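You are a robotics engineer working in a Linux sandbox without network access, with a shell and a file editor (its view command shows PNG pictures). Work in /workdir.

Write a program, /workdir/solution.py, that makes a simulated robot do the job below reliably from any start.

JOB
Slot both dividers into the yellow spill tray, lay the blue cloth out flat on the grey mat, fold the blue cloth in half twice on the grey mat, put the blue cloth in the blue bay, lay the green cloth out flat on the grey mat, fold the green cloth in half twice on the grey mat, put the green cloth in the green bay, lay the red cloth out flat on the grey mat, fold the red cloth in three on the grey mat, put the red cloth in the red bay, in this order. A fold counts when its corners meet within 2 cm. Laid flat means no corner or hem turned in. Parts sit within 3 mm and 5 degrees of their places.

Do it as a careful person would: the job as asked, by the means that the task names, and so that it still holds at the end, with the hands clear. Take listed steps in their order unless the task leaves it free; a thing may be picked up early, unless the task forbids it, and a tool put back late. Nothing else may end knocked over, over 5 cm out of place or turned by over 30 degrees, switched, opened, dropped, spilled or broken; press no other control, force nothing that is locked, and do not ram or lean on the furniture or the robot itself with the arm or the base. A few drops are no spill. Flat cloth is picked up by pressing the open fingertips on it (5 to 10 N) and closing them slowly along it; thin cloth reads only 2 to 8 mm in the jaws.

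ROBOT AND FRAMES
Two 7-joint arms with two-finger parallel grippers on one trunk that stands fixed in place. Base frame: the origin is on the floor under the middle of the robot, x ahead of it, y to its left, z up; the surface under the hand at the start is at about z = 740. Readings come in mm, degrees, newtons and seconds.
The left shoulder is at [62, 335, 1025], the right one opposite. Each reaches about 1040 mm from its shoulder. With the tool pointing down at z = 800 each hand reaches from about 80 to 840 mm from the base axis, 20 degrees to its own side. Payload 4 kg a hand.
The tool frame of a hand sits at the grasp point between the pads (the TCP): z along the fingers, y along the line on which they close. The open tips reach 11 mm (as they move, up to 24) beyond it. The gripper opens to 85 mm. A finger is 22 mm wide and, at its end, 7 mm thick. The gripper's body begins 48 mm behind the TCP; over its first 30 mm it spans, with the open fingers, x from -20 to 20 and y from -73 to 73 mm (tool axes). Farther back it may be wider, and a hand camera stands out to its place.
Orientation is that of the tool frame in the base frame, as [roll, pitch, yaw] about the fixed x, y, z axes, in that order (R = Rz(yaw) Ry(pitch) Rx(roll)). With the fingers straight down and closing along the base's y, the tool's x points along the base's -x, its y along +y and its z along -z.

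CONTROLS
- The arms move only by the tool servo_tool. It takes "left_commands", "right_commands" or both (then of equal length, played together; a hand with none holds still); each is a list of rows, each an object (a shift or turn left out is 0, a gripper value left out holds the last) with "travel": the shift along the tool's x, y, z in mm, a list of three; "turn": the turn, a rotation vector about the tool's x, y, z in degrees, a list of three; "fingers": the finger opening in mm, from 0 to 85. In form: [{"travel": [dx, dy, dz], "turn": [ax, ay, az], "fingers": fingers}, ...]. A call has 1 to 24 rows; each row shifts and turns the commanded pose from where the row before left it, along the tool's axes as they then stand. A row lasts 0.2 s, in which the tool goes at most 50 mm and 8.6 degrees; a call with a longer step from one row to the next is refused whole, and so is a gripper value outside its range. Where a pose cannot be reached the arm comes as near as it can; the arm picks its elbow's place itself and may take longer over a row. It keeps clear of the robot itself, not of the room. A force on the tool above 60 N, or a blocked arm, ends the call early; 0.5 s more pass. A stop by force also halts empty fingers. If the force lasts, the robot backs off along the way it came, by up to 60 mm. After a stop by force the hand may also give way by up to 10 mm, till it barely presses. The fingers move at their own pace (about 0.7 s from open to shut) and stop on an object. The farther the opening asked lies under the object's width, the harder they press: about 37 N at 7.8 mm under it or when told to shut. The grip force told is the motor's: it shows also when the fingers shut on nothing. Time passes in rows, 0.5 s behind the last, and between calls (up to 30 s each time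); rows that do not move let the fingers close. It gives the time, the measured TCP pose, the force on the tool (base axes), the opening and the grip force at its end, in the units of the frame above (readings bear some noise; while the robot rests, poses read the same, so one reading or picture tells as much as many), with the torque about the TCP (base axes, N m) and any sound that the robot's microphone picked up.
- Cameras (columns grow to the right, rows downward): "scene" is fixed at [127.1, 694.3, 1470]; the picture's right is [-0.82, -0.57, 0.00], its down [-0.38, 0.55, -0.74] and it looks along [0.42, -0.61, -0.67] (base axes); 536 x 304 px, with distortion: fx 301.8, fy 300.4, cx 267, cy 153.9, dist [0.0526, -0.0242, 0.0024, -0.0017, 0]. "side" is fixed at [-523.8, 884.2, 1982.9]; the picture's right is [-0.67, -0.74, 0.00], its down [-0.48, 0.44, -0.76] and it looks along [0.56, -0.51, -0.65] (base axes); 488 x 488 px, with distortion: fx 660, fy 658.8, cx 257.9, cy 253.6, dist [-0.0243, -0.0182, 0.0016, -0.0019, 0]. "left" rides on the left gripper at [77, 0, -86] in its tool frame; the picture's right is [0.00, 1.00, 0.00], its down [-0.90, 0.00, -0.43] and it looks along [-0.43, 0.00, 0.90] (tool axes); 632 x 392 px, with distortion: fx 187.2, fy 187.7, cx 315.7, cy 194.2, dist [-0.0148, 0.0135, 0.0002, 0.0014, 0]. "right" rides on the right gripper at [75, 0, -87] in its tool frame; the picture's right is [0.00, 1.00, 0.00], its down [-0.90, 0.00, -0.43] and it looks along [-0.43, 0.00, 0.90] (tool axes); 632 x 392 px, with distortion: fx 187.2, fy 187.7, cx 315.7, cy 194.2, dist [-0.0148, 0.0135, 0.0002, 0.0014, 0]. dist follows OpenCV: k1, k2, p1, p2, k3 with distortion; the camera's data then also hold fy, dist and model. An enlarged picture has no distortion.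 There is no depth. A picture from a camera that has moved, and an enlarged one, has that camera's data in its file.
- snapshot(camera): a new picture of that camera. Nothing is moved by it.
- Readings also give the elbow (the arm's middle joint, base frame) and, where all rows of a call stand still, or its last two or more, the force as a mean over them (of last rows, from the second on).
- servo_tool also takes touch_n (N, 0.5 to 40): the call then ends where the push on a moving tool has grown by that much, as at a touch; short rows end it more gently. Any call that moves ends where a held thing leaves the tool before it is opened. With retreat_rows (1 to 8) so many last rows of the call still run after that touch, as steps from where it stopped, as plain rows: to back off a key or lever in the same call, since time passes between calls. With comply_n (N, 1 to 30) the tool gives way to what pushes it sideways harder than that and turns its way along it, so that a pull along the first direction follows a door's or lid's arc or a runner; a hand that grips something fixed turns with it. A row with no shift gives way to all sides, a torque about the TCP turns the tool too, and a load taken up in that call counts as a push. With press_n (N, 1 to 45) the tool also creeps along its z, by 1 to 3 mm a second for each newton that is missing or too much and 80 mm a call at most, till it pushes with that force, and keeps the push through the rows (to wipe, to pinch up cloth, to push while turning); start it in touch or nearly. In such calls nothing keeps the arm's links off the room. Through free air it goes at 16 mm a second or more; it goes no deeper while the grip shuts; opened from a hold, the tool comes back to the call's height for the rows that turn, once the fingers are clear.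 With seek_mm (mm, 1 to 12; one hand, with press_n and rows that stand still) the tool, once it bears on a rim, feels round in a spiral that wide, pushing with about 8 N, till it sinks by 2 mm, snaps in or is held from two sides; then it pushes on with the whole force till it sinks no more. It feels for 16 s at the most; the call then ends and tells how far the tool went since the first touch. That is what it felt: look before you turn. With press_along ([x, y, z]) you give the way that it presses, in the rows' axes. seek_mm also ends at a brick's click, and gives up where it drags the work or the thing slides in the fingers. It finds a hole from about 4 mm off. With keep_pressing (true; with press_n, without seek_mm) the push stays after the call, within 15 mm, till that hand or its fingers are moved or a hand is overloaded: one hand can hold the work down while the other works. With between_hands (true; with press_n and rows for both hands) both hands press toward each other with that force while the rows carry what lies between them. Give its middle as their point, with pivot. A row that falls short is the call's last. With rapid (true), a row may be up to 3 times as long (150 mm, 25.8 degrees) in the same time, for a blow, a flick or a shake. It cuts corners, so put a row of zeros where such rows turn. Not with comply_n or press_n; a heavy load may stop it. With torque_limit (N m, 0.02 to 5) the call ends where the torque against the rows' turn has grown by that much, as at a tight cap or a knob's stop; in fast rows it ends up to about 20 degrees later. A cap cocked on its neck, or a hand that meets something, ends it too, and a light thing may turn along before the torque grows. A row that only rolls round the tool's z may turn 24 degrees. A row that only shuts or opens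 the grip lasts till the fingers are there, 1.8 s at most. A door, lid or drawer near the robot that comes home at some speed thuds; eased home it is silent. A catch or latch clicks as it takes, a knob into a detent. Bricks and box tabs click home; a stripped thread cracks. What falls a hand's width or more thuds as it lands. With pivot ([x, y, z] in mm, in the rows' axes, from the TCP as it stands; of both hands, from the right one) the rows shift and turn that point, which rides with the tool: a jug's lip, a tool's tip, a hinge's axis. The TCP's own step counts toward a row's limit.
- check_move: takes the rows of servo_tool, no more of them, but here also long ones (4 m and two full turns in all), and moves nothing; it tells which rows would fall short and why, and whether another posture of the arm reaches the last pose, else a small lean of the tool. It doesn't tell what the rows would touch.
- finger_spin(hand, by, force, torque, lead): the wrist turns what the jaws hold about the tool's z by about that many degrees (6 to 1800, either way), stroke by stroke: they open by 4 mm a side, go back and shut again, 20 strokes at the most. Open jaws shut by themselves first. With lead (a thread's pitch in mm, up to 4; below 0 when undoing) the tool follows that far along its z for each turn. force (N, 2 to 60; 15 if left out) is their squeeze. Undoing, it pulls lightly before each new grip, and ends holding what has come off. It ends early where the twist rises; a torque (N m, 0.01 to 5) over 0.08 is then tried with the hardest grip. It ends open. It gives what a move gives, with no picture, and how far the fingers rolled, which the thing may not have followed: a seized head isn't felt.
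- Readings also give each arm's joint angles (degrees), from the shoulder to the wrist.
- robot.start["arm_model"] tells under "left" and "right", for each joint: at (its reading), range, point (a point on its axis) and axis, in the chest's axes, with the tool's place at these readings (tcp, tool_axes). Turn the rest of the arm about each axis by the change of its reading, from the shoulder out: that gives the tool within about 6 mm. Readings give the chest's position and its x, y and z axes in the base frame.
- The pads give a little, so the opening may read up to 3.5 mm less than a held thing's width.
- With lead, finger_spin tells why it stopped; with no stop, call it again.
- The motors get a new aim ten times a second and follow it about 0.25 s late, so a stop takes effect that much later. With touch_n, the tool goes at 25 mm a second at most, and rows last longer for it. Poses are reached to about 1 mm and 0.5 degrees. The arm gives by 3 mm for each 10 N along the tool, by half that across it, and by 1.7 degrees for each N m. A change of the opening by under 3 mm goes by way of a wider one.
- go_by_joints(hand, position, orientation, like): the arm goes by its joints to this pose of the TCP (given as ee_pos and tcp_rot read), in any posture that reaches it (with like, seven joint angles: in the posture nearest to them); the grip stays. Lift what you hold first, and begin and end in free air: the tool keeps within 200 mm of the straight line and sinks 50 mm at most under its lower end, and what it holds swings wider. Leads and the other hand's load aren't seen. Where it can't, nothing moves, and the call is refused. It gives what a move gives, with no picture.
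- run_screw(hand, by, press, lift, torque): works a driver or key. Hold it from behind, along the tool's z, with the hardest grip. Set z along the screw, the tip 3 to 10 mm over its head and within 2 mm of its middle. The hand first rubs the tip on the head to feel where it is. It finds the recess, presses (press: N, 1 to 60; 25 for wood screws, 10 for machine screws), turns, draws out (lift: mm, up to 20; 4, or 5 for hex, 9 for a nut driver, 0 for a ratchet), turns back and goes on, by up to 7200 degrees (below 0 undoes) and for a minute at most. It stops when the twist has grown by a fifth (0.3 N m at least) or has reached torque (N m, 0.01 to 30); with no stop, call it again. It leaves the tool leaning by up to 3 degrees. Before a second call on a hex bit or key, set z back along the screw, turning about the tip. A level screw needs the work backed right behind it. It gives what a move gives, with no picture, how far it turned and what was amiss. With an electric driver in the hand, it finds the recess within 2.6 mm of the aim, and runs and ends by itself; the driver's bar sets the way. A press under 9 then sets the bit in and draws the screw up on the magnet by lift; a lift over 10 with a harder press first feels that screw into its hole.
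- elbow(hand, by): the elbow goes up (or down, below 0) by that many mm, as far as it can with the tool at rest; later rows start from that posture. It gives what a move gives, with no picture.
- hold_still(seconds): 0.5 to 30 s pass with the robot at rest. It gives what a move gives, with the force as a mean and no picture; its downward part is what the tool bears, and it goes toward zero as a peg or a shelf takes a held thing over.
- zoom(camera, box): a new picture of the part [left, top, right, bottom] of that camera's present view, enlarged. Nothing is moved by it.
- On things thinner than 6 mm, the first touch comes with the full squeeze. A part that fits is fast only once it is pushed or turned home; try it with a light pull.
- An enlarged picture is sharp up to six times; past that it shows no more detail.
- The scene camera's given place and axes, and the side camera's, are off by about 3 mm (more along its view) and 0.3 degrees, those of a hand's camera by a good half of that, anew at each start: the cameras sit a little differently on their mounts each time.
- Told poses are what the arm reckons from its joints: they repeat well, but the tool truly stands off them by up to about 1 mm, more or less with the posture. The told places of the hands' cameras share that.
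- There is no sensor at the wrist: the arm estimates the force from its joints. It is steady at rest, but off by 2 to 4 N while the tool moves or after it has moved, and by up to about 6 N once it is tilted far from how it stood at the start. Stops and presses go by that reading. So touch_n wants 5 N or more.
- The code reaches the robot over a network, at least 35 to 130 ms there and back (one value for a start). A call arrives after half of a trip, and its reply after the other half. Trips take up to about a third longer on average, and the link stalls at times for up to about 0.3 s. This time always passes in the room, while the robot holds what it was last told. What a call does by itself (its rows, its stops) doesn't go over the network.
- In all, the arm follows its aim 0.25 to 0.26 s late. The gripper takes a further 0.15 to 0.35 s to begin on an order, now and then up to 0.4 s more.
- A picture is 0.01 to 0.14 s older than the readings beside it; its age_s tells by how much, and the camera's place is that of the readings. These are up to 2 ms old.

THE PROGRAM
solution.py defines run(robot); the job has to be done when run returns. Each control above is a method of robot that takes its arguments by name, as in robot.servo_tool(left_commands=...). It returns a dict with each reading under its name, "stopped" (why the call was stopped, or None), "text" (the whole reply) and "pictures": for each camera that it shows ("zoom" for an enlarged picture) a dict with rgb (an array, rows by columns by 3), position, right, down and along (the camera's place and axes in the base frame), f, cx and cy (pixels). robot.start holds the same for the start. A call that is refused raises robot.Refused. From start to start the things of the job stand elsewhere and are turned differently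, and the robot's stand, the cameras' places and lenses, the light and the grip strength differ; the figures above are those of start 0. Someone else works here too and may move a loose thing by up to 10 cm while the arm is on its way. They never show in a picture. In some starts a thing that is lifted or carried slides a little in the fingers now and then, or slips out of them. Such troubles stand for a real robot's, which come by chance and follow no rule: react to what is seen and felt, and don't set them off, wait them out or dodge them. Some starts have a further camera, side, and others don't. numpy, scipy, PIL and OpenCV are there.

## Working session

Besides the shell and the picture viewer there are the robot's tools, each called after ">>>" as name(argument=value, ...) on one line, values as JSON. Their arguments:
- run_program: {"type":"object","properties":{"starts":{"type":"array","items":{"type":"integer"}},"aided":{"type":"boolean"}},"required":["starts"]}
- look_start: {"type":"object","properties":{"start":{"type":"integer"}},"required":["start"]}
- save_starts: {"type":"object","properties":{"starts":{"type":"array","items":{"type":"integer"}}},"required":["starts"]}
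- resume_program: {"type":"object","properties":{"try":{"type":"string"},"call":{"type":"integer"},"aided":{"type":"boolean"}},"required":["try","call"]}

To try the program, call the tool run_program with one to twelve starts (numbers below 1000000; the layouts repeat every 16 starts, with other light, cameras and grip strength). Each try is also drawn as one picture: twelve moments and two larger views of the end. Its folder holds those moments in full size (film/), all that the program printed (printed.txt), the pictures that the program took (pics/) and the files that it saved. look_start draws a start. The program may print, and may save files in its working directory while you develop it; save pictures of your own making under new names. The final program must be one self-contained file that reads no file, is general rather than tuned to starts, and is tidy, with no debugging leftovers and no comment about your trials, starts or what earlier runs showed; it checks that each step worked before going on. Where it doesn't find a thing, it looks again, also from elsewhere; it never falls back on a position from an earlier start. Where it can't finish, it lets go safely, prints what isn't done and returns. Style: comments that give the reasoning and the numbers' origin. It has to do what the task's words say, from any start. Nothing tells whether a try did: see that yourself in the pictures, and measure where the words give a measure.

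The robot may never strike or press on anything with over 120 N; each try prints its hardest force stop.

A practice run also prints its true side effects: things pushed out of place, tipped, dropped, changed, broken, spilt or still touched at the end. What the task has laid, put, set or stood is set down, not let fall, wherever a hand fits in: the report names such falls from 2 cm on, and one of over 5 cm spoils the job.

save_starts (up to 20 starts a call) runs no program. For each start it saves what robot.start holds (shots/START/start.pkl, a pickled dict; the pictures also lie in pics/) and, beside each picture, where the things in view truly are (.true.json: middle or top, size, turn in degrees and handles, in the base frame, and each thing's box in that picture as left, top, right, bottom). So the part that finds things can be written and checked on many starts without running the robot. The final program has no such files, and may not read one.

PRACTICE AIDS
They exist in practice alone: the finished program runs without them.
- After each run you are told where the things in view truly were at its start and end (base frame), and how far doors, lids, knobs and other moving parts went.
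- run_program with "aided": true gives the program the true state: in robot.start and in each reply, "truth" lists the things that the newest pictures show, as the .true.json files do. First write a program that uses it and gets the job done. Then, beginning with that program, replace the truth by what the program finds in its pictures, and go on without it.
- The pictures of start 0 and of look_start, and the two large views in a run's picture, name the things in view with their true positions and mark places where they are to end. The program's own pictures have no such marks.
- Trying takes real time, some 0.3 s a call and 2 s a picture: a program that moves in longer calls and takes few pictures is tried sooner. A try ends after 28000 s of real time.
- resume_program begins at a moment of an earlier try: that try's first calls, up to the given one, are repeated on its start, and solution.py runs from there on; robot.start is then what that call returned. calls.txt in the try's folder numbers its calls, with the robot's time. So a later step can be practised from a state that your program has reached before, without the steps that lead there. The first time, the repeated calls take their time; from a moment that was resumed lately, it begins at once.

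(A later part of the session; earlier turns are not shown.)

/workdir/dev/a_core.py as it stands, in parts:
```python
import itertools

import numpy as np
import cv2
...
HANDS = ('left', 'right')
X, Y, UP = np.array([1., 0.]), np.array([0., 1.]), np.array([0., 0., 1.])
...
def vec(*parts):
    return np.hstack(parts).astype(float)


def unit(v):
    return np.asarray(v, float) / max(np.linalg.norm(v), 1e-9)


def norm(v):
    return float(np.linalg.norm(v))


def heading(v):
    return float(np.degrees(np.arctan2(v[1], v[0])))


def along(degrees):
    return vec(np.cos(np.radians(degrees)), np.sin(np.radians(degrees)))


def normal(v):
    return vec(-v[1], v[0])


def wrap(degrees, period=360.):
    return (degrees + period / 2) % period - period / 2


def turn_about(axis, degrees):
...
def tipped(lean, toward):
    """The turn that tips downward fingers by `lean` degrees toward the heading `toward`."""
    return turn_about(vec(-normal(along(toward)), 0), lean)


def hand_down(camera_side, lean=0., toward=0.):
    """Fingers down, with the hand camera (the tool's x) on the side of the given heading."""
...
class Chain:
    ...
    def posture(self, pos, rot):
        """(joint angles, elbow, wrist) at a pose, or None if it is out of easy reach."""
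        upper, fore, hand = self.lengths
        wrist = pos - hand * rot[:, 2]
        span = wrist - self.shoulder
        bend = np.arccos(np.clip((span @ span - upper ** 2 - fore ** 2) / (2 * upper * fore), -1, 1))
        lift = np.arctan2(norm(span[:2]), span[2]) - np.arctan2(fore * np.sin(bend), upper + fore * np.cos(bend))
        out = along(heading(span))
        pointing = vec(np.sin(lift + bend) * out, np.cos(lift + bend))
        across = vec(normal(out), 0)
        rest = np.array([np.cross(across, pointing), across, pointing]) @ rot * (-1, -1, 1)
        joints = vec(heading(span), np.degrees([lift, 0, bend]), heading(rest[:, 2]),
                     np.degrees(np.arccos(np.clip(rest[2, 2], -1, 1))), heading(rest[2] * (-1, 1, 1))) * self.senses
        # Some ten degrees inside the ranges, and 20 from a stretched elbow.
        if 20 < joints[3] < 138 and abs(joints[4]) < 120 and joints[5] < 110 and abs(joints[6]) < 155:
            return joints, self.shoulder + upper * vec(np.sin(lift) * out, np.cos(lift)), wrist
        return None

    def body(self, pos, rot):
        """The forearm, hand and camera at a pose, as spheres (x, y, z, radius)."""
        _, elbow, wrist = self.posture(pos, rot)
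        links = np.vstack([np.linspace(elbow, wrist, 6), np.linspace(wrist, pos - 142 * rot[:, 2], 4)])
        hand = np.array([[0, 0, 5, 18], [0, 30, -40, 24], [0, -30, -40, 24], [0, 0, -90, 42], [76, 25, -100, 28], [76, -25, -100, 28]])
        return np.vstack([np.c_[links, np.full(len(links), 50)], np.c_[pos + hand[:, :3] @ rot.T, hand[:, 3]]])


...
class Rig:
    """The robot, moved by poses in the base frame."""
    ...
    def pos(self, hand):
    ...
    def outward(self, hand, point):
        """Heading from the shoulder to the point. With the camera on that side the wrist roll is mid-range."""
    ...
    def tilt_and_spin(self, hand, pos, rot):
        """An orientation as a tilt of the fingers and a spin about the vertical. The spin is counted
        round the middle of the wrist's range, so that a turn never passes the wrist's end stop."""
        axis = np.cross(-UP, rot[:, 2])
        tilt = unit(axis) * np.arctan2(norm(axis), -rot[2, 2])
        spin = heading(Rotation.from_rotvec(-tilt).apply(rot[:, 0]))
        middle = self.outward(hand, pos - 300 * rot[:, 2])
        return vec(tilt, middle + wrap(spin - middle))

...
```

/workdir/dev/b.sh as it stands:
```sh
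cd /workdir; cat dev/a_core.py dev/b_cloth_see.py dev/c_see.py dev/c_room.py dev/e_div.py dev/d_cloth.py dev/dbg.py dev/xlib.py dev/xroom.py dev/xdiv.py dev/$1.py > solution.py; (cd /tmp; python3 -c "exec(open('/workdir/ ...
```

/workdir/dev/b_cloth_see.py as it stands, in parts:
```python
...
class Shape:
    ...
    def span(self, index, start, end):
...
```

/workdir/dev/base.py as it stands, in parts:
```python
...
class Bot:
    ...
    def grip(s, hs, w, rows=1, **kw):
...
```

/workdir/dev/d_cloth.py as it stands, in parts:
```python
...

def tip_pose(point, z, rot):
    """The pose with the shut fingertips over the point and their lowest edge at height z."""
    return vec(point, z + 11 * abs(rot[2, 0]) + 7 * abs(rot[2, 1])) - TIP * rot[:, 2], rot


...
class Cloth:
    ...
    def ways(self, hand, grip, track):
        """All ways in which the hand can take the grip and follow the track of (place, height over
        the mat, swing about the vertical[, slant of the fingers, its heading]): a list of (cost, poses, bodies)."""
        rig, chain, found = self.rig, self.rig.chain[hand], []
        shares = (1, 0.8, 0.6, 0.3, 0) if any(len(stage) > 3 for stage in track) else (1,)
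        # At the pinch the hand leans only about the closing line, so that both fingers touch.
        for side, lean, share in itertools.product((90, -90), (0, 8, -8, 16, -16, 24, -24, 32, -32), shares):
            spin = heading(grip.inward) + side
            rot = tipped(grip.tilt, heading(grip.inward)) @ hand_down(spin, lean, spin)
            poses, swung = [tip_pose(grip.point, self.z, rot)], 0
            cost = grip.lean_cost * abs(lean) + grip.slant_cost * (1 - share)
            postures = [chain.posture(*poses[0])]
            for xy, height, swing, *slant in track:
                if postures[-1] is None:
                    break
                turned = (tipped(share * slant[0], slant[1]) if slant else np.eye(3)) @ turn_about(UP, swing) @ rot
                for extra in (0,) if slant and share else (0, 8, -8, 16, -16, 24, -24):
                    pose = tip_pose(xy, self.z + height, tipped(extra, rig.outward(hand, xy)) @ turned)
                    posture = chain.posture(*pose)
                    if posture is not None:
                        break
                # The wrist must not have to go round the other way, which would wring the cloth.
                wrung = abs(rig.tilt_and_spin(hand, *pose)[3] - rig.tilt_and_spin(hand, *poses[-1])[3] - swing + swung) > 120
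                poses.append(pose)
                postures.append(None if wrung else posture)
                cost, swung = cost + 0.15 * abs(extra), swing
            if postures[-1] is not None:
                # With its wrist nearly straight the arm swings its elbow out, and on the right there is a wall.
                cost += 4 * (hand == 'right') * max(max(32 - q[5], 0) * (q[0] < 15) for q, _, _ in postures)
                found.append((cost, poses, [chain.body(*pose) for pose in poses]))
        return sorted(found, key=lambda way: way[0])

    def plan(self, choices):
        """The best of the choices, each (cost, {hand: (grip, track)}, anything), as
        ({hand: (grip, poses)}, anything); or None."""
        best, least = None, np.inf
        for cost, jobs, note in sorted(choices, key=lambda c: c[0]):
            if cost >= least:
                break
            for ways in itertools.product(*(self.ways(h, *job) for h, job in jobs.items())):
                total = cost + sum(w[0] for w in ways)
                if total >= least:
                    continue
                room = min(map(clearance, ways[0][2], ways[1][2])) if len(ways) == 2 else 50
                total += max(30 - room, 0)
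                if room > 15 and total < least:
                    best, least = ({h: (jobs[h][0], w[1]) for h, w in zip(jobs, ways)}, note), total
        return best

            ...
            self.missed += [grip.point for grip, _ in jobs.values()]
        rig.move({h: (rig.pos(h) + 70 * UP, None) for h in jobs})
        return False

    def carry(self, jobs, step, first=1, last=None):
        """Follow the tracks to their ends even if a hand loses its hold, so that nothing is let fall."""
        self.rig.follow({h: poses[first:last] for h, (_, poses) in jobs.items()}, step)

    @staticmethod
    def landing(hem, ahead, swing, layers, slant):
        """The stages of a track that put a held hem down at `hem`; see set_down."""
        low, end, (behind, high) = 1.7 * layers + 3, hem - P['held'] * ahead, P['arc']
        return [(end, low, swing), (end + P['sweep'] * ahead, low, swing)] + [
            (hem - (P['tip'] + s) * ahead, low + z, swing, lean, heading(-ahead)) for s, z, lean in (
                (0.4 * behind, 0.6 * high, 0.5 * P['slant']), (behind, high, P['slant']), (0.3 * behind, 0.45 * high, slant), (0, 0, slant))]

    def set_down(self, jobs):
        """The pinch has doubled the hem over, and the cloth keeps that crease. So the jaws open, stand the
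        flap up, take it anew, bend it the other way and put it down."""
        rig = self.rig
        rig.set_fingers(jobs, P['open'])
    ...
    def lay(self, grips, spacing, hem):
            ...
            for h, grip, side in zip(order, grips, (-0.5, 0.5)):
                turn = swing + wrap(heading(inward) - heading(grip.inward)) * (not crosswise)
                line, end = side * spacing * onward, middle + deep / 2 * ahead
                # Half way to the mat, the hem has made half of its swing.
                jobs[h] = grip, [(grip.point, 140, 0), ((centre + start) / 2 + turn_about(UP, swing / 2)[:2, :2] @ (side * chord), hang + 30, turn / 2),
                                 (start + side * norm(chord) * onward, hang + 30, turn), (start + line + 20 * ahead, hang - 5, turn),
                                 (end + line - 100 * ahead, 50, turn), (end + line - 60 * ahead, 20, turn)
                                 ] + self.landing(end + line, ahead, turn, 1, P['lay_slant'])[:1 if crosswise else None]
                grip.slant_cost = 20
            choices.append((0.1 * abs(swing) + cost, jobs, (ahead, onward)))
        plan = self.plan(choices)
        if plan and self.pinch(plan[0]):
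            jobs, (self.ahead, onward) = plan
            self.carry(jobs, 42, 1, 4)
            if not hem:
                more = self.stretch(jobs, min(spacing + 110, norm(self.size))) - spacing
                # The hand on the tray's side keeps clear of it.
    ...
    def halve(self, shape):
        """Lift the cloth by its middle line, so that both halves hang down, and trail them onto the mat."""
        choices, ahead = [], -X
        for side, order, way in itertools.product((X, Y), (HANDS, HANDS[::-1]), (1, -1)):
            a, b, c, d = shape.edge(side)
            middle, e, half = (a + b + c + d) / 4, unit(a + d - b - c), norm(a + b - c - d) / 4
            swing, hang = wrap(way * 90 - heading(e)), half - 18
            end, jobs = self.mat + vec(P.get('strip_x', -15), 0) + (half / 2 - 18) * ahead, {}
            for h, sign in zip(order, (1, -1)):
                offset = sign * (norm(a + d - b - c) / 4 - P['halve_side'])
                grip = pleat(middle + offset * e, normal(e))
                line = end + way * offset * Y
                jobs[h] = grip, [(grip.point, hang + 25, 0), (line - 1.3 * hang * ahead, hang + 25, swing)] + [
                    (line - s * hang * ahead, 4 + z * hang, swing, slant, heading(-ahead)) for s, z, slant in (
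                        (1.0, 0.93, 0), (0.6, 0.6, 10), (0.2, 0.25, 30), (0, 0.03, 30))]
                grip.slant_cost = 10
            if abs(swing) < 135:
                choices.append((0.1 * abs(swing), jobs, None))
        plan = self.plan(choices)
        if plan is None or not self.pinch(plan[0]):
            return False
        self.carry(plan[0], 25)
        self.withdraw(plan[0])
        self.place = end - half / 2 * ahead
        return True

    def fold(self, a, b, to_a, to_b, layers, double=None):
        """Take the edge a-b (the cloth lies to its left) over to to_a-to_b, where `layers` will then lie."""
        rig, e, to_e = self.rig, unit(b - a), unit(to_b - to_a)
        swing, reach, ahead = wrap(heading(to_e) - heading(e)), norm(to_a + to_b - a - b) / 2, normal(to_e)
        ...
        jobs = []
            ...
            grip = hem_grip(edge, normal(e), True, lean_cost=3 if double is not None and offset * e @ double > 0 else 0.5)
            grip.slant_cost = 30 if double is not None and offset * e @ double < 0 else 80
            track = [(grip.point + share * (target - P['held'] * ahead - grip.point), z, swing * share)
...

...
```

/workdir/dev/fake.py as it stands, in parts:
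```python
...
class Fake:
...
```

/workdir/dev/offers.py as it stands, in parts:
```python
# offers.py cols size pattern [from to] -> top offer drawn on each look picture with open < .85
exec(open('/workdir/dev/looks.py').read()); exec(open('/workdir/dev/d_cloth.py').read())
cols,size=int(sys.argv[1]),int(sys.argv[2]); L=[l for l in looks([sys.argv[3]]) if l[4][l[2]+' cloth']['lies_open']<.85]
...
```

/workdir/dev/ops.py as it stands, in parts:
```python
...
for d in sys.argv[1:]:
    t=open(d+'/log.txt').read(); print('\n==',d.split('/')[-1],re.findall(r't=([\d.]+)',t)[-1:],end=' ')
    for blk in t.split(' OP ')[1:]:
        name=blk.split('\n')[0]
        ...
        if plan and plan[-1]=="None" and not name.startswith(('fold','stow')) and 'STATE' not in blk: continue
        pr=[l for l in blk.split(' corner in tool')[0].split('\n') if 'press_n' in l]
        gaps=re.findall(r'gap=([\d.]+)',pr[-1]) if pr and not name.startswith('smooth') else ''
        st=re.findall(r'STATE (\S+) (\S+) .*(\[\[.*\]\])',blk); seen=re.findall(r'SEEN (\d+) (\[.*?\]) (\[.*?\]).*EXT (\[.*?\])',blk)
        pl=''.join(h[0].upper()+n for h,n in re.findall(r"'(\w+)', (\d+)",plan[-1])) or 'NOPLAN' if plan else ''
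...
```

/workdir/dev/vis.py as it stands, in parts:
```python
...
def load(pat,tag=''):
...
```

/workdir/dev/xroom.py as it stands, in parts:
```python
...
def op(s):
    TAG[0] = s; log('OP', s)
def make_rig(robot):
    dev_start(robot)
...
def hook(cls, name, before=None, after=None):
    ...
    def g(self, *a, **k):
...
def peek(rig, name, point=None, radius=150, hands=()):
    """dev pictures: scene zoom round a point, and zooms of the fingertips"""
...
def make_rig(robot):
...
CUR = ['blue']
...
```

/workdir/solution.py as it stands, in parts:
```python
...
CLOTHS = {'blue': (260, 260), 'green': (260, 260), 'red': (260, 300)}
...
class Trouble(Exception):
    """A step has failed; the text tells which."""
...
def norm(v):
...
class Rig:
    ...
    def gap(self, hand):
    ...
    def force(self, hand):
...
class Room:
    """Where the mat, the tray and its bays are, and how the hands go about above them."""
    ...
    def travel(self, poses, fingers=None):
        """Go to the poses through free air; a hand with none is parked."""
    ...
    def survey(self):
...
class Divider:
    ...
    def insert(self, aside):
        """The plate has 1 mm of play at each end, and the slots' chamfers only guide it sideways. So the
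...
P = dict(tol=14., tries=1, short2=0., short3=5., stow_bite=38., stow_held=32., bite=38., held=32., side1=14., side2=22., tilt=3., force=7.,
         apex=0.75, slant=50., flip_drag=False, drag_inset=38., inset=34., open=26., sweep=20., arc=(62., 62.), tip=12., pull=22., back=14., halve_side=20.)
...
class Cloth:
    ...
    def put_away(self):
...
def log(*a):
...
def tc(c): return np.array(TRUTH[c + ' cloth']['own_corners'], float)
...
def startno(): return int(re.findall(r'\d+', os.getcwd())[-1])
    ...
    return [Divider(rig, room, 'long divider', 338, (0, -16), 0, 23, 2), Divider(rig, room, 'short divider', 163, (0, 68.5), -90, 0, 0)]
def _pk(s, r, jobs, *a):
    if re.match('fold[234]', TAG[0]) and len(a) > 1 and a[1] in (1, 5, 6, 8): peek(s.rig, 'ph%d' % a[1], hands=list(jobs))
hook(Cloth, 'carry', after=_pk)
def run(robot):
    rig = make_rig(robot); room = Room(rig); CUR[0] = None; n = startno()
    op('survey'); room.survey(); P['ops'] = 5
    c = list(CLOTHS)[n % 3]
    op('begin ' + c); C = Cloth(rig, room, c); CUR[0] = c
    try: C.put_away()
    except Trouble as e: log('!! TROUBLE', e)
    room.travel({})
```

View /tmp/m.png

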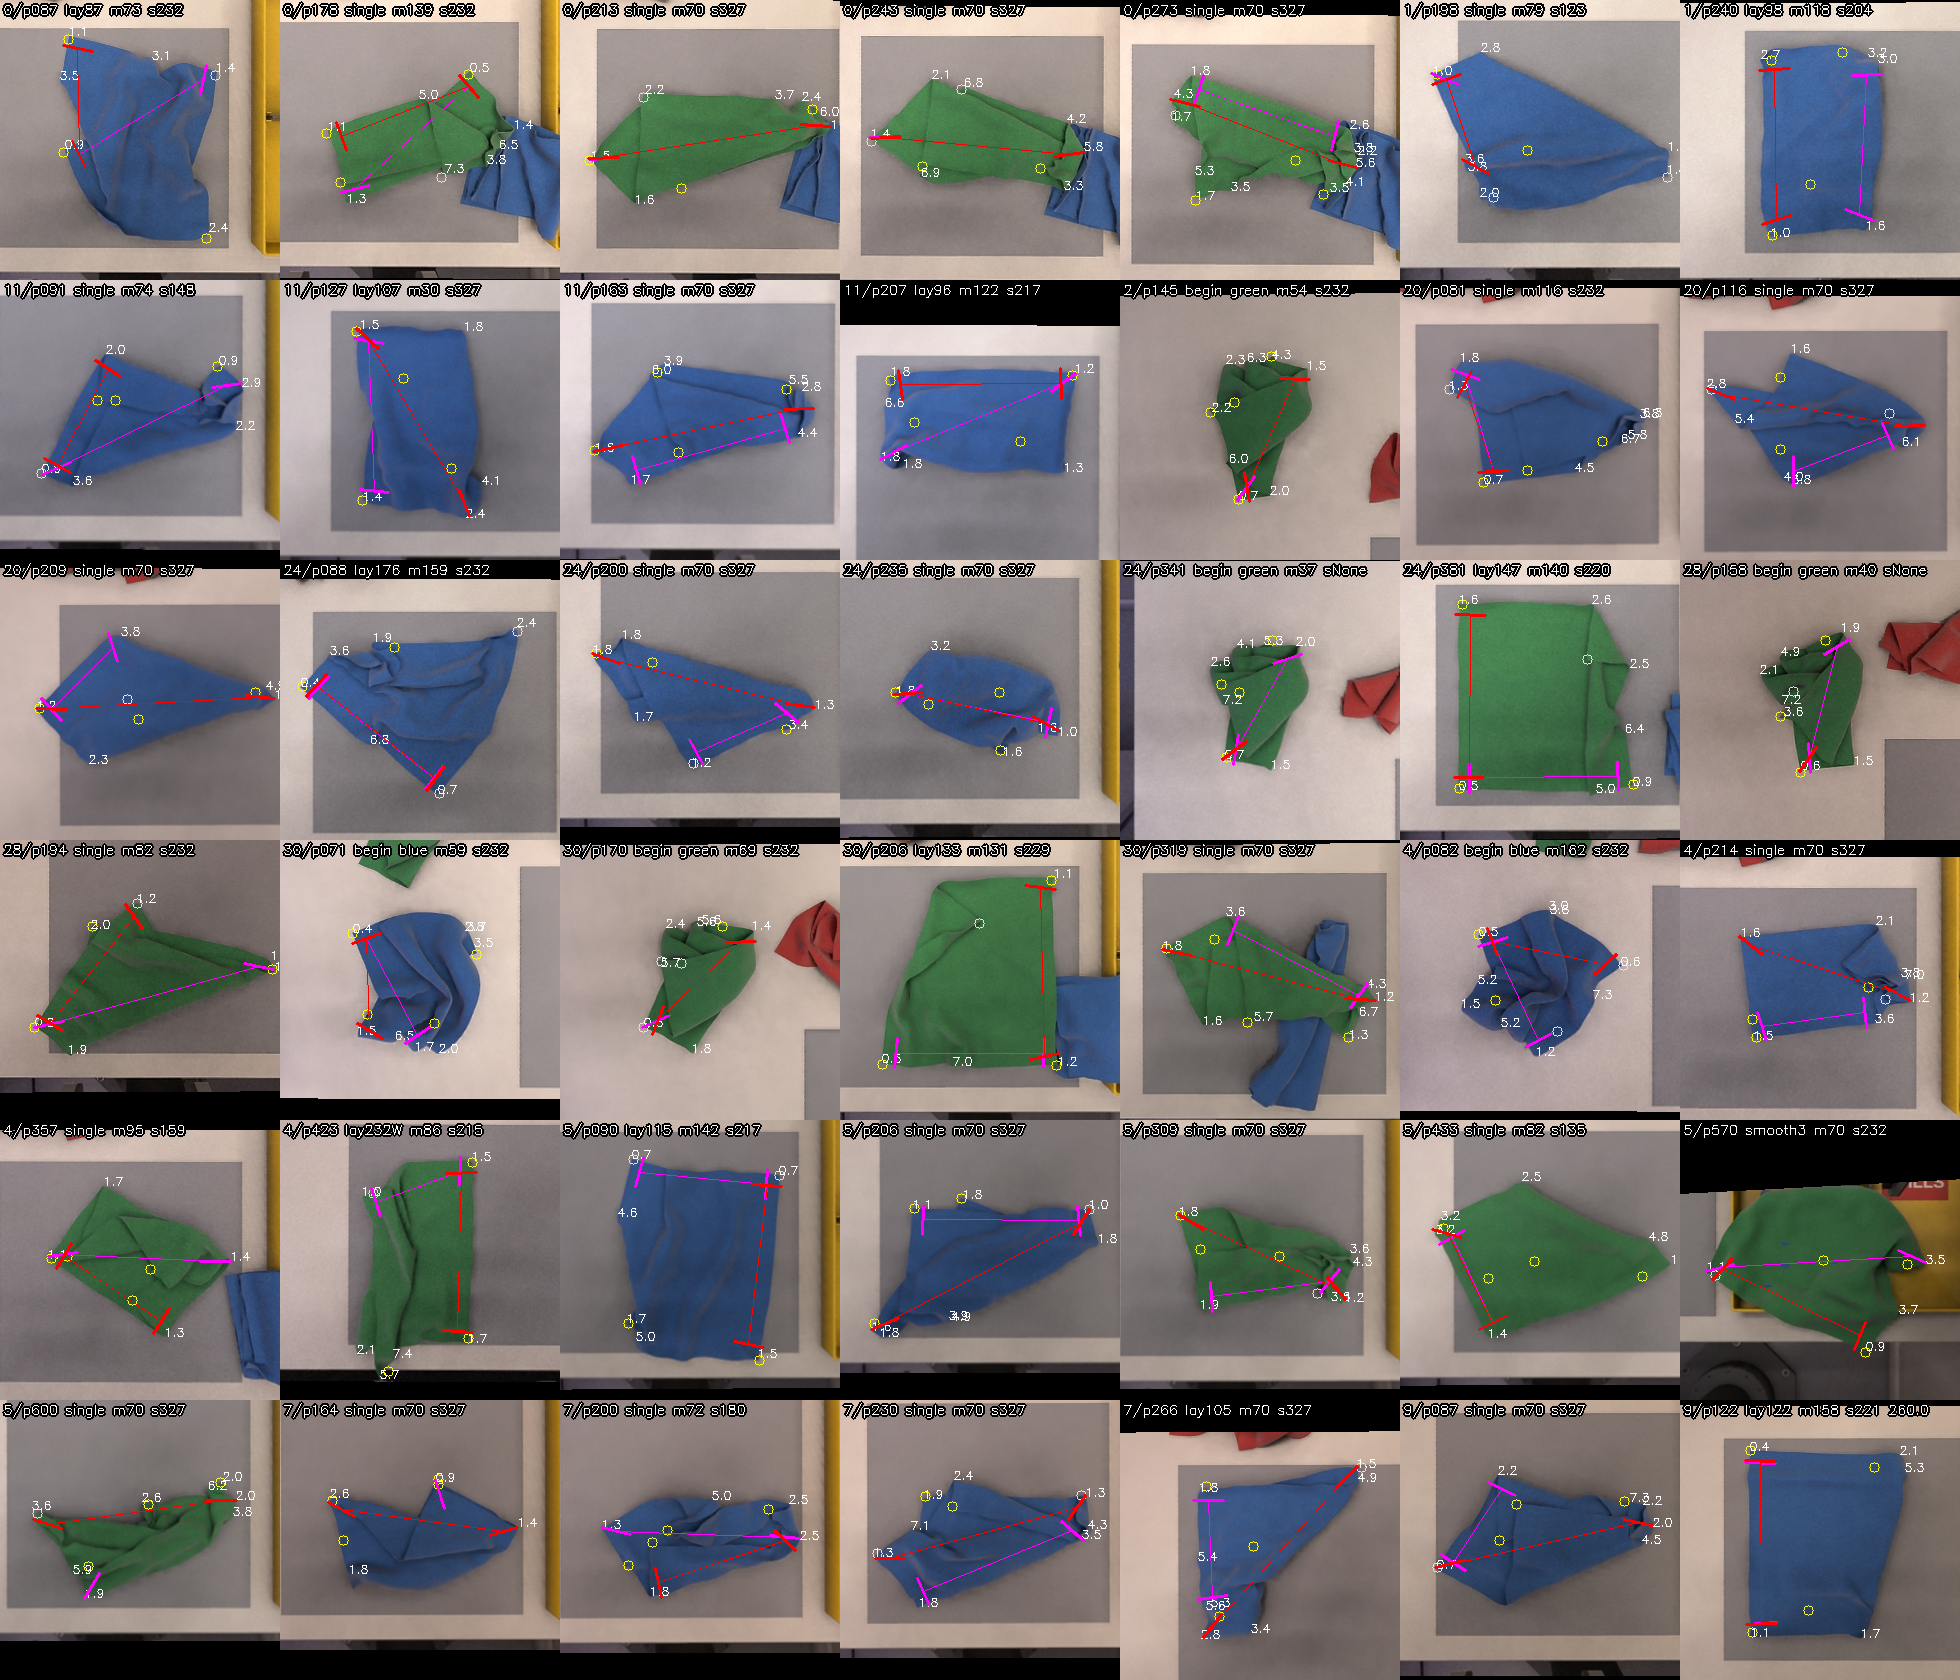

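```bash
cd /workdir && python3 - <<'EOF'
s=open('dev/xroom.py').read()
a=s.index('def _pk(')
s=s[:a]+'''PEEK = ['fold[234]', (1, -5, -2)]
def _pk(s, r, jobs, *a):
    if len(a) > 1 and a[1] == -4: log('REGRIP', [s.rig.gap(h) for h in jobs])
    if re.match(PEEK[0], TAG[0]) and len(a) > 1 and a[1] in PEEK[1]: peek(s.rig, 'ph%d' % a[1], hands=list(jobs))
hook(Cloth, 'carry', after=_pk)
hook(Cloth, 'stretch', after=lambda s, r, jobs, most: log('STRETCH', round(r), round(most), [round(norm(s.rig.force(h))) for h in jobs]))
hook(Cloth, 'pinch', after=lambda s, r, jobs: log('PINCH', [s.rig.gap(h) for h in jobs] if r else 'miss', [round(np.linalg.norm(K0[0][:, :2] - g.point, axis=1).min()) for g, _ in jobs.values()], [int(np.linalg.norm(K0[0][:, :2] - g.point, axis=1).argmin()) for g, _ in jobs.values()]), before=lambda s, jobs: K0.__setitem__(0, tc(s.colour)))
K0 = [None]; LIMIT = [1e9]
def _lim(s, *a):
    if s.rig.reply['time_s'] > LIMIT[0]: raise Trouble('time')
hook(Cloth, 'offers', before=_lim)
hook(Cloth, 'plan', before=lambda s, *a: K0.append(time.process_time()), after=lambda s, *a: (time.process_time() - K0[-1] > 1) and log('SLOWPLAN', time.process_time() - K0[-1]))
'''
open('dev/xroom.py','w').write(s)
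open('dev/x18.py','w').write('''def run(robot):
    rig = make_rig(robot); room = Room(rig); CUR[0] = None; n = startno()
    op('survey'); room.survey(); LIMIT[0] = 230; P['halve'] = n // 3 % 2 == 1
    c = list(CLOTHS)[n % 3]
    op('begin ' + c); C = Cloth(rig, room, c); CUR[0] = c
    try: C.put_away()
    except Trouble as e: log('!! TROUBLE', e)
    room.travel({})
''')
s=open('dev/ops.py').read()
s=s.replace('''        pr=[l for l in blk.split(' corner in tool')[0].split('\\n') if 'press_n' in l]
        gaps=re.findall(r'gap=([\\d.]+)',pr[-1]) if pr and not name.startswith('smooth') else \'\'''','''        sq=lambda x: re.sub(r'[\\[\\] ]','',x)
        gaps=[sq(g)+('@'+sq(k)+':'+sq(dd) if name.startswith(('lay','single')) else '') for g,dd,k in re.findall(r'PINCH (miss|\\[.*?\\]) (\\[.*?\\]) (\\[.*?\\])',blk)]+['s'+x for x in re.findall(r'STRETCH (\\d+)',blk)]+['r'+sq(x) for x in re.findall(r'REGRIP (.*)',blk)]''')
s=s.replace("print('\\n ' if name.startswith('begin') else '',*out","print('\\n  ' if not name.startswith('begin') else '',*out")
open('dev/ops.py','w').write(s)
EOF
bash dev/b.sh x18; cat > /tmp/t.py <<'EOF'
import sys,os; sys.path.insert(0,'/workdir/dev')
from fake import *
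import time
os.chdir('/tmp'); os.makedirs('fake_start0',exist_ok=True); os.chdir('fake_start0')
G={}; exec(open('/workdir/solution.py').read(),G)
pics=['/workdir/runs/032_start0/p%03d.pkl'%k for k in (71,87,103,119,134,152)]
f=Fake(0,pics); rig=G['make_rig'](f); room=G['Room'](rig); room.mat=np.array([425.,60]); room.tray=np.array([455.,-290,0]); room.labels={'blue':np.array([-85.,67]),'red':np.array([0.,-83]),'green':np.array([85.,67])}
G['CUR'][0]=None; G['peek']=lambda *a,**k:0
C=G['Cloth'](rig,room,'blue'); C.place=np.array([400.,380]); C.put_away()
f.pics=[pickle.load(open('/workdir/runs/032_start0/p%03d.pkl'%k,'rb')) for k in (168,213,178)]; f.k=0
C=G['Cloth'](rig,room,'green'); C.place=np.array([650.,380]); G['P']['ops']=3; C.put_away()
EOF
time python3 /tmp/t.py 2>&1 | tail -3; grep -v '#' /tmp/fake_start0/log.txt | cut -c1-150 | grep -v 'corner in\|STATE\|SEEN'
```

```text
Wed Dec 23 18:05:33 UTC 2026
  File "<string>", line 1339, in put_away
  File "<string>", line 1219, in lay_flat
Trouble: the green cloth does not lie flat
   0 /tmp/fake_start0
   1 OP lay232
   2 PLAN [('right', 8), ('left', 2)] [11, 2]
   3 OP lay232
   7 PLAN [('left', 2), ('right', 32)] [10, 34]
   8 OP lay232
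  10 PLAN [('left', 8), ('right', 2)] [15, 10]
  11 OP fold2
  12 PLAN [('right', 3), ('left', 9)] [32, 11]
  13 OP fold4
  14 PLAN [('right', 3), ('left', 24)] [18, 39]
  14 OP stow
  14 PLAN [('right', 9)] [9]
  15 BAY [[-72, 426], [-73, 425], [-74, 428], [-74, 407]] [ 456. -290.  757.  -90.    0.]
  15 OP lay232
  17 PLAN None None
  17 OP single
  17 PLAN [('left', 0)] [0]
  17 OP lay327
  17 PLAN [('right', 0), ('left', 0)] [0, 0]
  18 OP lay232
  21 PLAN [('right', 2), ('left', 8)] [13, 15]Traceback (most recent call last):
  File "<stdin>", line 2, in <module>
ValueError: substring not found
cat: dev/x18.py: No such file or directory

real	0m21.075s
user	0m20.272s
sys	0m1.135s
```

```bash
cd /workdir && python3 - <<'EOF'
s=open('dev/d_cloth.py').read()
a=s.index("        shares = (1, 0.8"); b=s.index("    def plan(self")
s=s[:a]+'''        # At the pinch the hand leans only about the closing line, so that both fingers touch.
        for side, lean in itertools.product((90, -90), (0, 8, -8, 16, -16, 24, -24, 32, -32)):
            spin = heading(grip.inward) + side
            rot = tipped(grip.tilt, heading(grip.inward)) @ hand_down(spin, lean, spin)
            poses, cost, swung = [tip_pose(grip.point, self.z, rot)], grip.lean_cost * abs(lean), 0
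            postures = [chain.posture(*poses[0])]
            for xy, height, swing, *slant in track:
                if postures[-1] is None:
                    break
                degrees, toward = slant or (0, 0)
                turned = turn_about(UP, swing) @ rot
                for extra, short in EASINGS:
                    if short <= degrees:
                        pose = tip_pose(xy, self.z + height, tipped(extra, rig.outward(hand, xy)) @ tipped(degrees - short, toward) @ turned)
                        posture = chain.posture(*pose)
                        if posture is not None:
                            break
                # The wrist must not have to go round the other way, which would wring the cloth.
                wrung = posture is None or abs((posture[0] - postures[-1][0])[6]) > 130 + abs(swing - swung)
                poses.append(pose)
                postures.append(None if wrung else posture)
                cost, swung = cost + 0.15 * abs(extra) + grip.slant_cost * short, swing
            if postures[-1] is not None:
                # With its wrist nearly straight the arm swings its elbow out, and on the right there is a wall.
                cost += 4 * (hand == 'right') * max(max(32 - q[5], 0) * (q[0] < 15) for q, _, _ in postures)
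                found.append((cost, poses, [chain.body(pose, posture) for pose, posture in zip(poses, postures)]))
        return sorted(found, key=lambda way: way[0])

'''+s[b:]
s=s.replace("wrung = posture is None or abs((posture[0] - postures[-1][0])[6]) > 130 + abs(swing - swung)","wrung = abs(rig.tilt_and_spin(hand, *pose)[3] - rig.tilt_and_spin(hand, *poses[-1])[3] - swing + swung) > 120")
s=s.replace("def tip_pose(point, z, rot):","""# Where a pose is out of reach: (a lean away from the shoulder, less of the slant asked for), in degrees; the least first.
EASINGS = sorted(itertools.product((0, 8, -8, 16, -16, 24, -24), (0, 10, 20, 35)), key=lambda e: abs(e[0]) + e[1])


def tip_pose(point, z, rot):""")
s=s.replace("grip.slant_cost = 20","grip.slant_cost = 0.15").replace("grip.slant_cost = 10\n","grip.slant_cost = 0.1\n").replace("grip.slant_cost = 30 if double is not None and offset * e @ double < 0 else 80","grip.slant_cost = 0.2 if double is not None and offset * e @ double < 0 else 0.5")
s=s.replace('''            for ways in itertools.product(*(self.ways(h, *job) for h, job in jobs.items())):
''','''            options = list(itertools.takewhile(bool, (self.ways(h, *job) for h, job in jobs.items())))
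            for ways in itertools.product(*options) if len(options) == len(jobs) else ():
''')
open('dev/d_cloth.py','w').write(s)
s=open('dev/a_core.py').read()
s=s.replace('''    def body(self, pos, rot):
        """The forearm, hand and camera at a pose, as spheres (x, y, z, radius)."""
        _, elbow, wrist = self.posture(pos, rot)
''','''    @staticmethod
    def body(pose, posture):
        """The forearm, hand and camera, as spheres (x, y, z, radius)."""
        (pos, rot), (_, elbow, wrist) = pose, posture
''')
s=s.replace('''        axis = np.cross(-UP, rot[:, 2])
        tilt = unit(axis) * np.arctan2(norm(axis), -rot[2, 2])
        spin = heading(Rotation.from_rotvec(-tilt).apply(rot[:, 0]))
''','''        axis = vec(-normal(rot[:, 2]), 0)
        tilt = unit(axis) * np.arctan2(norm(axis), -rot[2, 2])
        spin = heading(rot[:, 0] @ cv2.Rodrigues(tilt)[0])
''')
s=s.replace("    return np.hstack(parts).astype(float)","    return np.concatenate([np.atleast_1d(p) for p in parts], dtype=float)")
s=s.replace("    return np.asarray(v, float) / max(np.linalg.norm(v), 1e-9)","    return np.asarray(v, float) / max(norm(v), 1e-9)")
s=s.replace("    return float(np.linalg.norm(v))","    return math.hypot(*v)")
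s=s.replace("    return float(np.degrees(np.arctan2(v[1], v[0])))","    return math.degrees(math.atan2(v[1], v[0]))")
s=s.replace("    return vec(np.cos(np.radians(degrees)), np.sin(np.radians(degrees)))","    return np.array([math.cos(math.radians(degrees)), math.sin(math.radians(degrees))])")
s=s.replace("    return vec(-v[1], v[0])","    return np.array([-v[1], v[0]], float)")
s=s.replace("    return turn_about(vec(-normal(along(toward)), 0), lean)","    return turn_about((*along(toward - 90), 0), lean)")
s=s.replace("import itertools\n","import itertools\nimport math\n")
s=s.replace('''        bend = np.arccos(np.clip((span @ span - upper ** 2 - fore ** 2) / (2 * upper * fore), -1, 1))
        lift = np.arctan2(norm(span[:2]), span[2]) - np.arctan2(fore * np.sin(bend), upper + fore * np.cos(bend))
        out = along(heading(span))
        pointing = vec(np.sin(lift + bend) * out, np.cos(lift + bend))
        across = vec(normal(out), 0)
        rest = np.array([np.cross(across, pointing), across, pointing]) @ rot * (-1, -1, 1)
        joints = vec(heading(span), np.degrees([lift, 0, bend]), heading(rest[:, 2]),
                     np.degrees(np.arccos(np.clip(rest[2, 2], -1, 1))), heading(rest[2] * (-1, 1, 1))) * self.senses
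''','''        bend = arc((span @ span - upper ** 2 - fore ** 2) / (2 * upper * fore))
        lift = heading((span[2], norm(span[:2]))) - heading(upper * X + fore * along(bend))
        (x, y), (c, s) = along(heading(span)), along(lift + bend)
        rest = np.array([[c * x, c * y, -s], [-y, x, 0], [s * x, s * y, c]]) @ rot * (-1, -1, 1)
        joints = self.senses * (heading(span), lift, 0, bend, heading(rest[:, 2]), arc(rest[2, 2]), heading((-rest[2, 0], rest[2, 1])))
''').replace("            return joints, self.shoulder + upper * vec(np.sin(lift) * out, np.cos(lift)), wrist","            return joints, self.shoulder + upper * along(lift)[[1, 1, 0]] * (x, y, 1), wrist")
s=s.replace("def wrap(degrees",'''def arc(cosine):
    return math.degrees(math.acos(min(max(cosine, -1), 1)))


def wrap(degrees''')
open('dev/a_core.py','w').write(s)
s=open('dev/xroom.py').read()
s=s+'''PEEK = ['fold[234]', (1, -5, -2)]
def _pk(s, r, jobs, *a):
    if len(a) > 1 and a[1] == -4: log('REGRIP', [s.rig.gap(h) for h in jobs])
    if re.match(PEEK[0], TAG[0]) and len(a) > 1 and a[1] in PEEK[1]: peek(s.rig, 'ph%d' % a[1], hands=list(jobs))
hook(Cloth, 'carry', after=_pk)
hook(Cloth, 'stretch', after=lambda s, r, jobs, most: log('STRETCH', round(r), round(most), [round(norm(s.rig.force(h))) for h in jobs]))
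hook(Cloth, 'pinch', after=lambda s, r, jobs: log('PINCH', [s.rig.gap(h) for h in jobs] if r else 'miss', [round(np.linalg.norm(K0[0][:, :2] - g.point, axis=1).min()) for g, _ in jobs.values()], [int(np.linalg.norm(K0[0][:, :2] - g.point, axis=1).argmin()) for g, _ in jobs.values()]), before=lambda s, jobs: K0.__setitem__(0, tc(s.colour)))
K0 = [None]; LIMIT = [1e9]
def _lim(s, *a):
    if s.rig.reply['time_s'] > LIMIT[0]: raise Trouble('time')
hook(Cloth, 'offers', before=_lim)
hook(Cloth, 'plan', before=lambda s, *a: K0.append(time.process_time()), after=lambda s, *a: (time.process_time() - K0[-1] > 1) and log('SLOWPLAN', time.process_time() - K0[-1]))
'''
open('dev/xroom.py','w').write(s)
open('dev/x18.py','w').write('''def run(robot):
    rig = make_rig(robot); room = Room(rig); CUR[0] = None; n = startno()
    op('survey'); room.survey(); LIMIT[0] = 230; P['halve'] = n // 3 % 2 == 1
    c = list(CLOTHS)[n % 3]
    op('begin ' + c); C = Cloth(rig, room, c); CUR[0] = c
    try: C.put_away()
    except Trouble as e: log('!! TROUBLE', e)
    room.travel({})
''')
s=open('dev/ops.py').read()
a=s.index("        pr=[l for"); b=s.index("        st=re.findall")
s=s[:a]+'''        sq=lambda x: re.sub(r'[\\[\\] ]','',x)
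        gaps=[sq(g)+('@'+sq(k)+':'+sq(dd) if name.startswith(('lay','single')) else '') for g,dd,k in re.findall(r'PINCH (miss|\\[.*?\\]) (\\[.*?\\]) (\\[.*?\\])',blk)]+['s'+x for x in re.findall(r'STRETCH (\\d+)',blk)]+['r'+sq(x) for x in re.findall(r'REGRIP (.*)',blk)]
'''+s[b:]
s=s.replace("print('\\n ' if name.startswith('begin') else '',*out","print('\\n  ' if not name.startswith('begin') else '',*out")
open('dev/ops.py','w').write(s)
EOF
grep -n "norm(" dev/c_see.py dev/e_div.py dev/c_room.py | grep -v linalg | cut -c1-170; grep -n "body(" dev/*.py | grep -v old
bash dev/b.sh x18; time python3 /tmp/t.py 2>&1 | tail -3; grep -v '#' /tmp/fake_start0/log.txt | cut -c1-150 | grep -v 'corner in\|STATE\|SEEN'
cat > /tmp/c.py <<'EOF'
import pickle,sys; sys.path.insert(0,'/workdir/dev')
from a_core import *
st=pickle.load(open('/workdir/shots/0/start.pkl','rb'))
class R: start=st
rig=Rig(R)
for h in HANDS:
    print(rig.chain[h].posture(rig.pos(h),rig.rot(h)))
    for k in range(3):
        r=hand_down(40*k,15*k,70*k); t=rig.tilt_and_spin(h,rig.pos(h),r); print(np.abs(Rotation.from_rotvec(t[:3]).as_matrix()@hand_down(t[3])-r).max(), np.round(rig.chain[h].posture(rig.pos(h),r)[0]))
EOF
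python3 /tmp/c.py
```

```text
dev/c_see.py:29:                 for t in np.linspace(0.1, 0.9, int(np.clip(norm(uv[i] - uv[j]) / 5, 6, 50)))]
dev/e_div.py:77:            settled = share > 0.4 and norm(error) < 16 and abs(seen[2] - room.tray[2]) < 1
dev/c_room.py:28:            if norm(between) < 200:
dev/c_room.py:47:        if any(norm((rig.pos(h) - pos)[:2]) > 8 for h, (pos, _) in poses.items()):
dev/c_room.py:50:        return all(norm((rig.pos(h) - pos)[:2]) < 8 for h, (pos, _) in poses.items())
dev/c_room.py:57:        for point in [vec(near)] + sorted(views, key=lambda p: norm(p - near)):
dev/c_room.py:76:            if first is not None and second is not None and norm(first - second) < 20:
dev/c_room.py:99:                if second is not None and norm(first - second) < 12:
dev/a_core.py:149:    def body(pose, posture):
dev/d_cloth.py:105:                found.append((cost, poses, [chain.body(pose, posture) for pose, posture in zip(poses, postures)]))
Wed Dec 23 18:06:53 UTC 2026
  File "<string>", line 1347, in put_away
  File "<string>", line 1227, in lay_flat
Trouble: the green cloth does not lie flat
   0 /tmp/fake_start0
   1 OP lay232
   1 PLAN [('right', 8), ('left', 2)] [8, 3]
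   1 PINCH [2, 2] [25, 22] [2, 3]
   1 STRETCH 334 342 [0, 0]
   1 REGRIP [2, 2]
   2 OP lay232
   2 PLAN [('left', 2), ('right', 32)] [13, 34]
   2 PINCH [2, 2] [17, 22] [0, 3]
   2 STRETCH 334 342 [0, 0]
   2 REGRIP [2, 2]
   3 OP lay232
   3 PLAN [('left', 2), ('right', 2)] [13, 13]
   3 PINCH [2, 2] [27, 25] [0, 1]
   3 STRETCH 334 342 [0, 0]
   3 REGRIP [2, 2]
   4 OP fold2
   4 PLAN [('right', 3), ('left', 9)] [32, 20]
   4 PINCH [2, 2] [33, 32] [2, 1]
   4 REGRIP [2, 2]
   5 OP fold4
   5 PLAN [('right', 3), ('left', 24)] [25, 39]
   5 PINCH [2, 2] [44, 108] [2, 2]
   5 REGRIP [2, 2]
   6 OP stow
   6 PLAN [('right', 9)] [9]
   6 PINCH [2] [99] [3]
   6 BAY [[-72, 426], [-73, 425], [-74, 428], [-74, 407]] [ 456. -290.  757.  -90.    0.]
   7 OP lay232
   7 PLAN None None
   7 OP single
   7 PLAN [('left', 0)] [0]
   7 PINCH [2] [22] [3]
   7 OP lay327
   7 PLAN [('right', 0), ('left', 0)] [0, 0]
   7 PINCH [2, 2] [23, 20] [2, 0]
   7 STRETCH 360 368 [0, 0]
   8 OP lay232
   8 PLAN [('right', 2), ('left', 8)] [13, 15]
   9 PINCH [2, 2] [17, 23] [2, 1]
   9 STRETCH 334 342 [0, 0]
   9 REGRIP [2, 2]
None
0.0 [-3. 23.  0. 89.  0. 67.  3.]
1.1102230246251565e-16 [  7.  21.   0.  95.  17.  61. -54.]
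1.1102230246251565e-16 [  7.  41.   0.  65.  16.  99. -88.]
None
0.0 [ 24.  29.   0.  74.  -0.  77. -24.]
3.3306690738754696e-16 [ 17.  23.   0.  86. -14.  62.  29.]
1.1102230246251565e-16 [ 10.  43.   0.  57. -23. 100.  70.]
real	0m9.028s
user	0m8.418s
sys	0m0.963s
```

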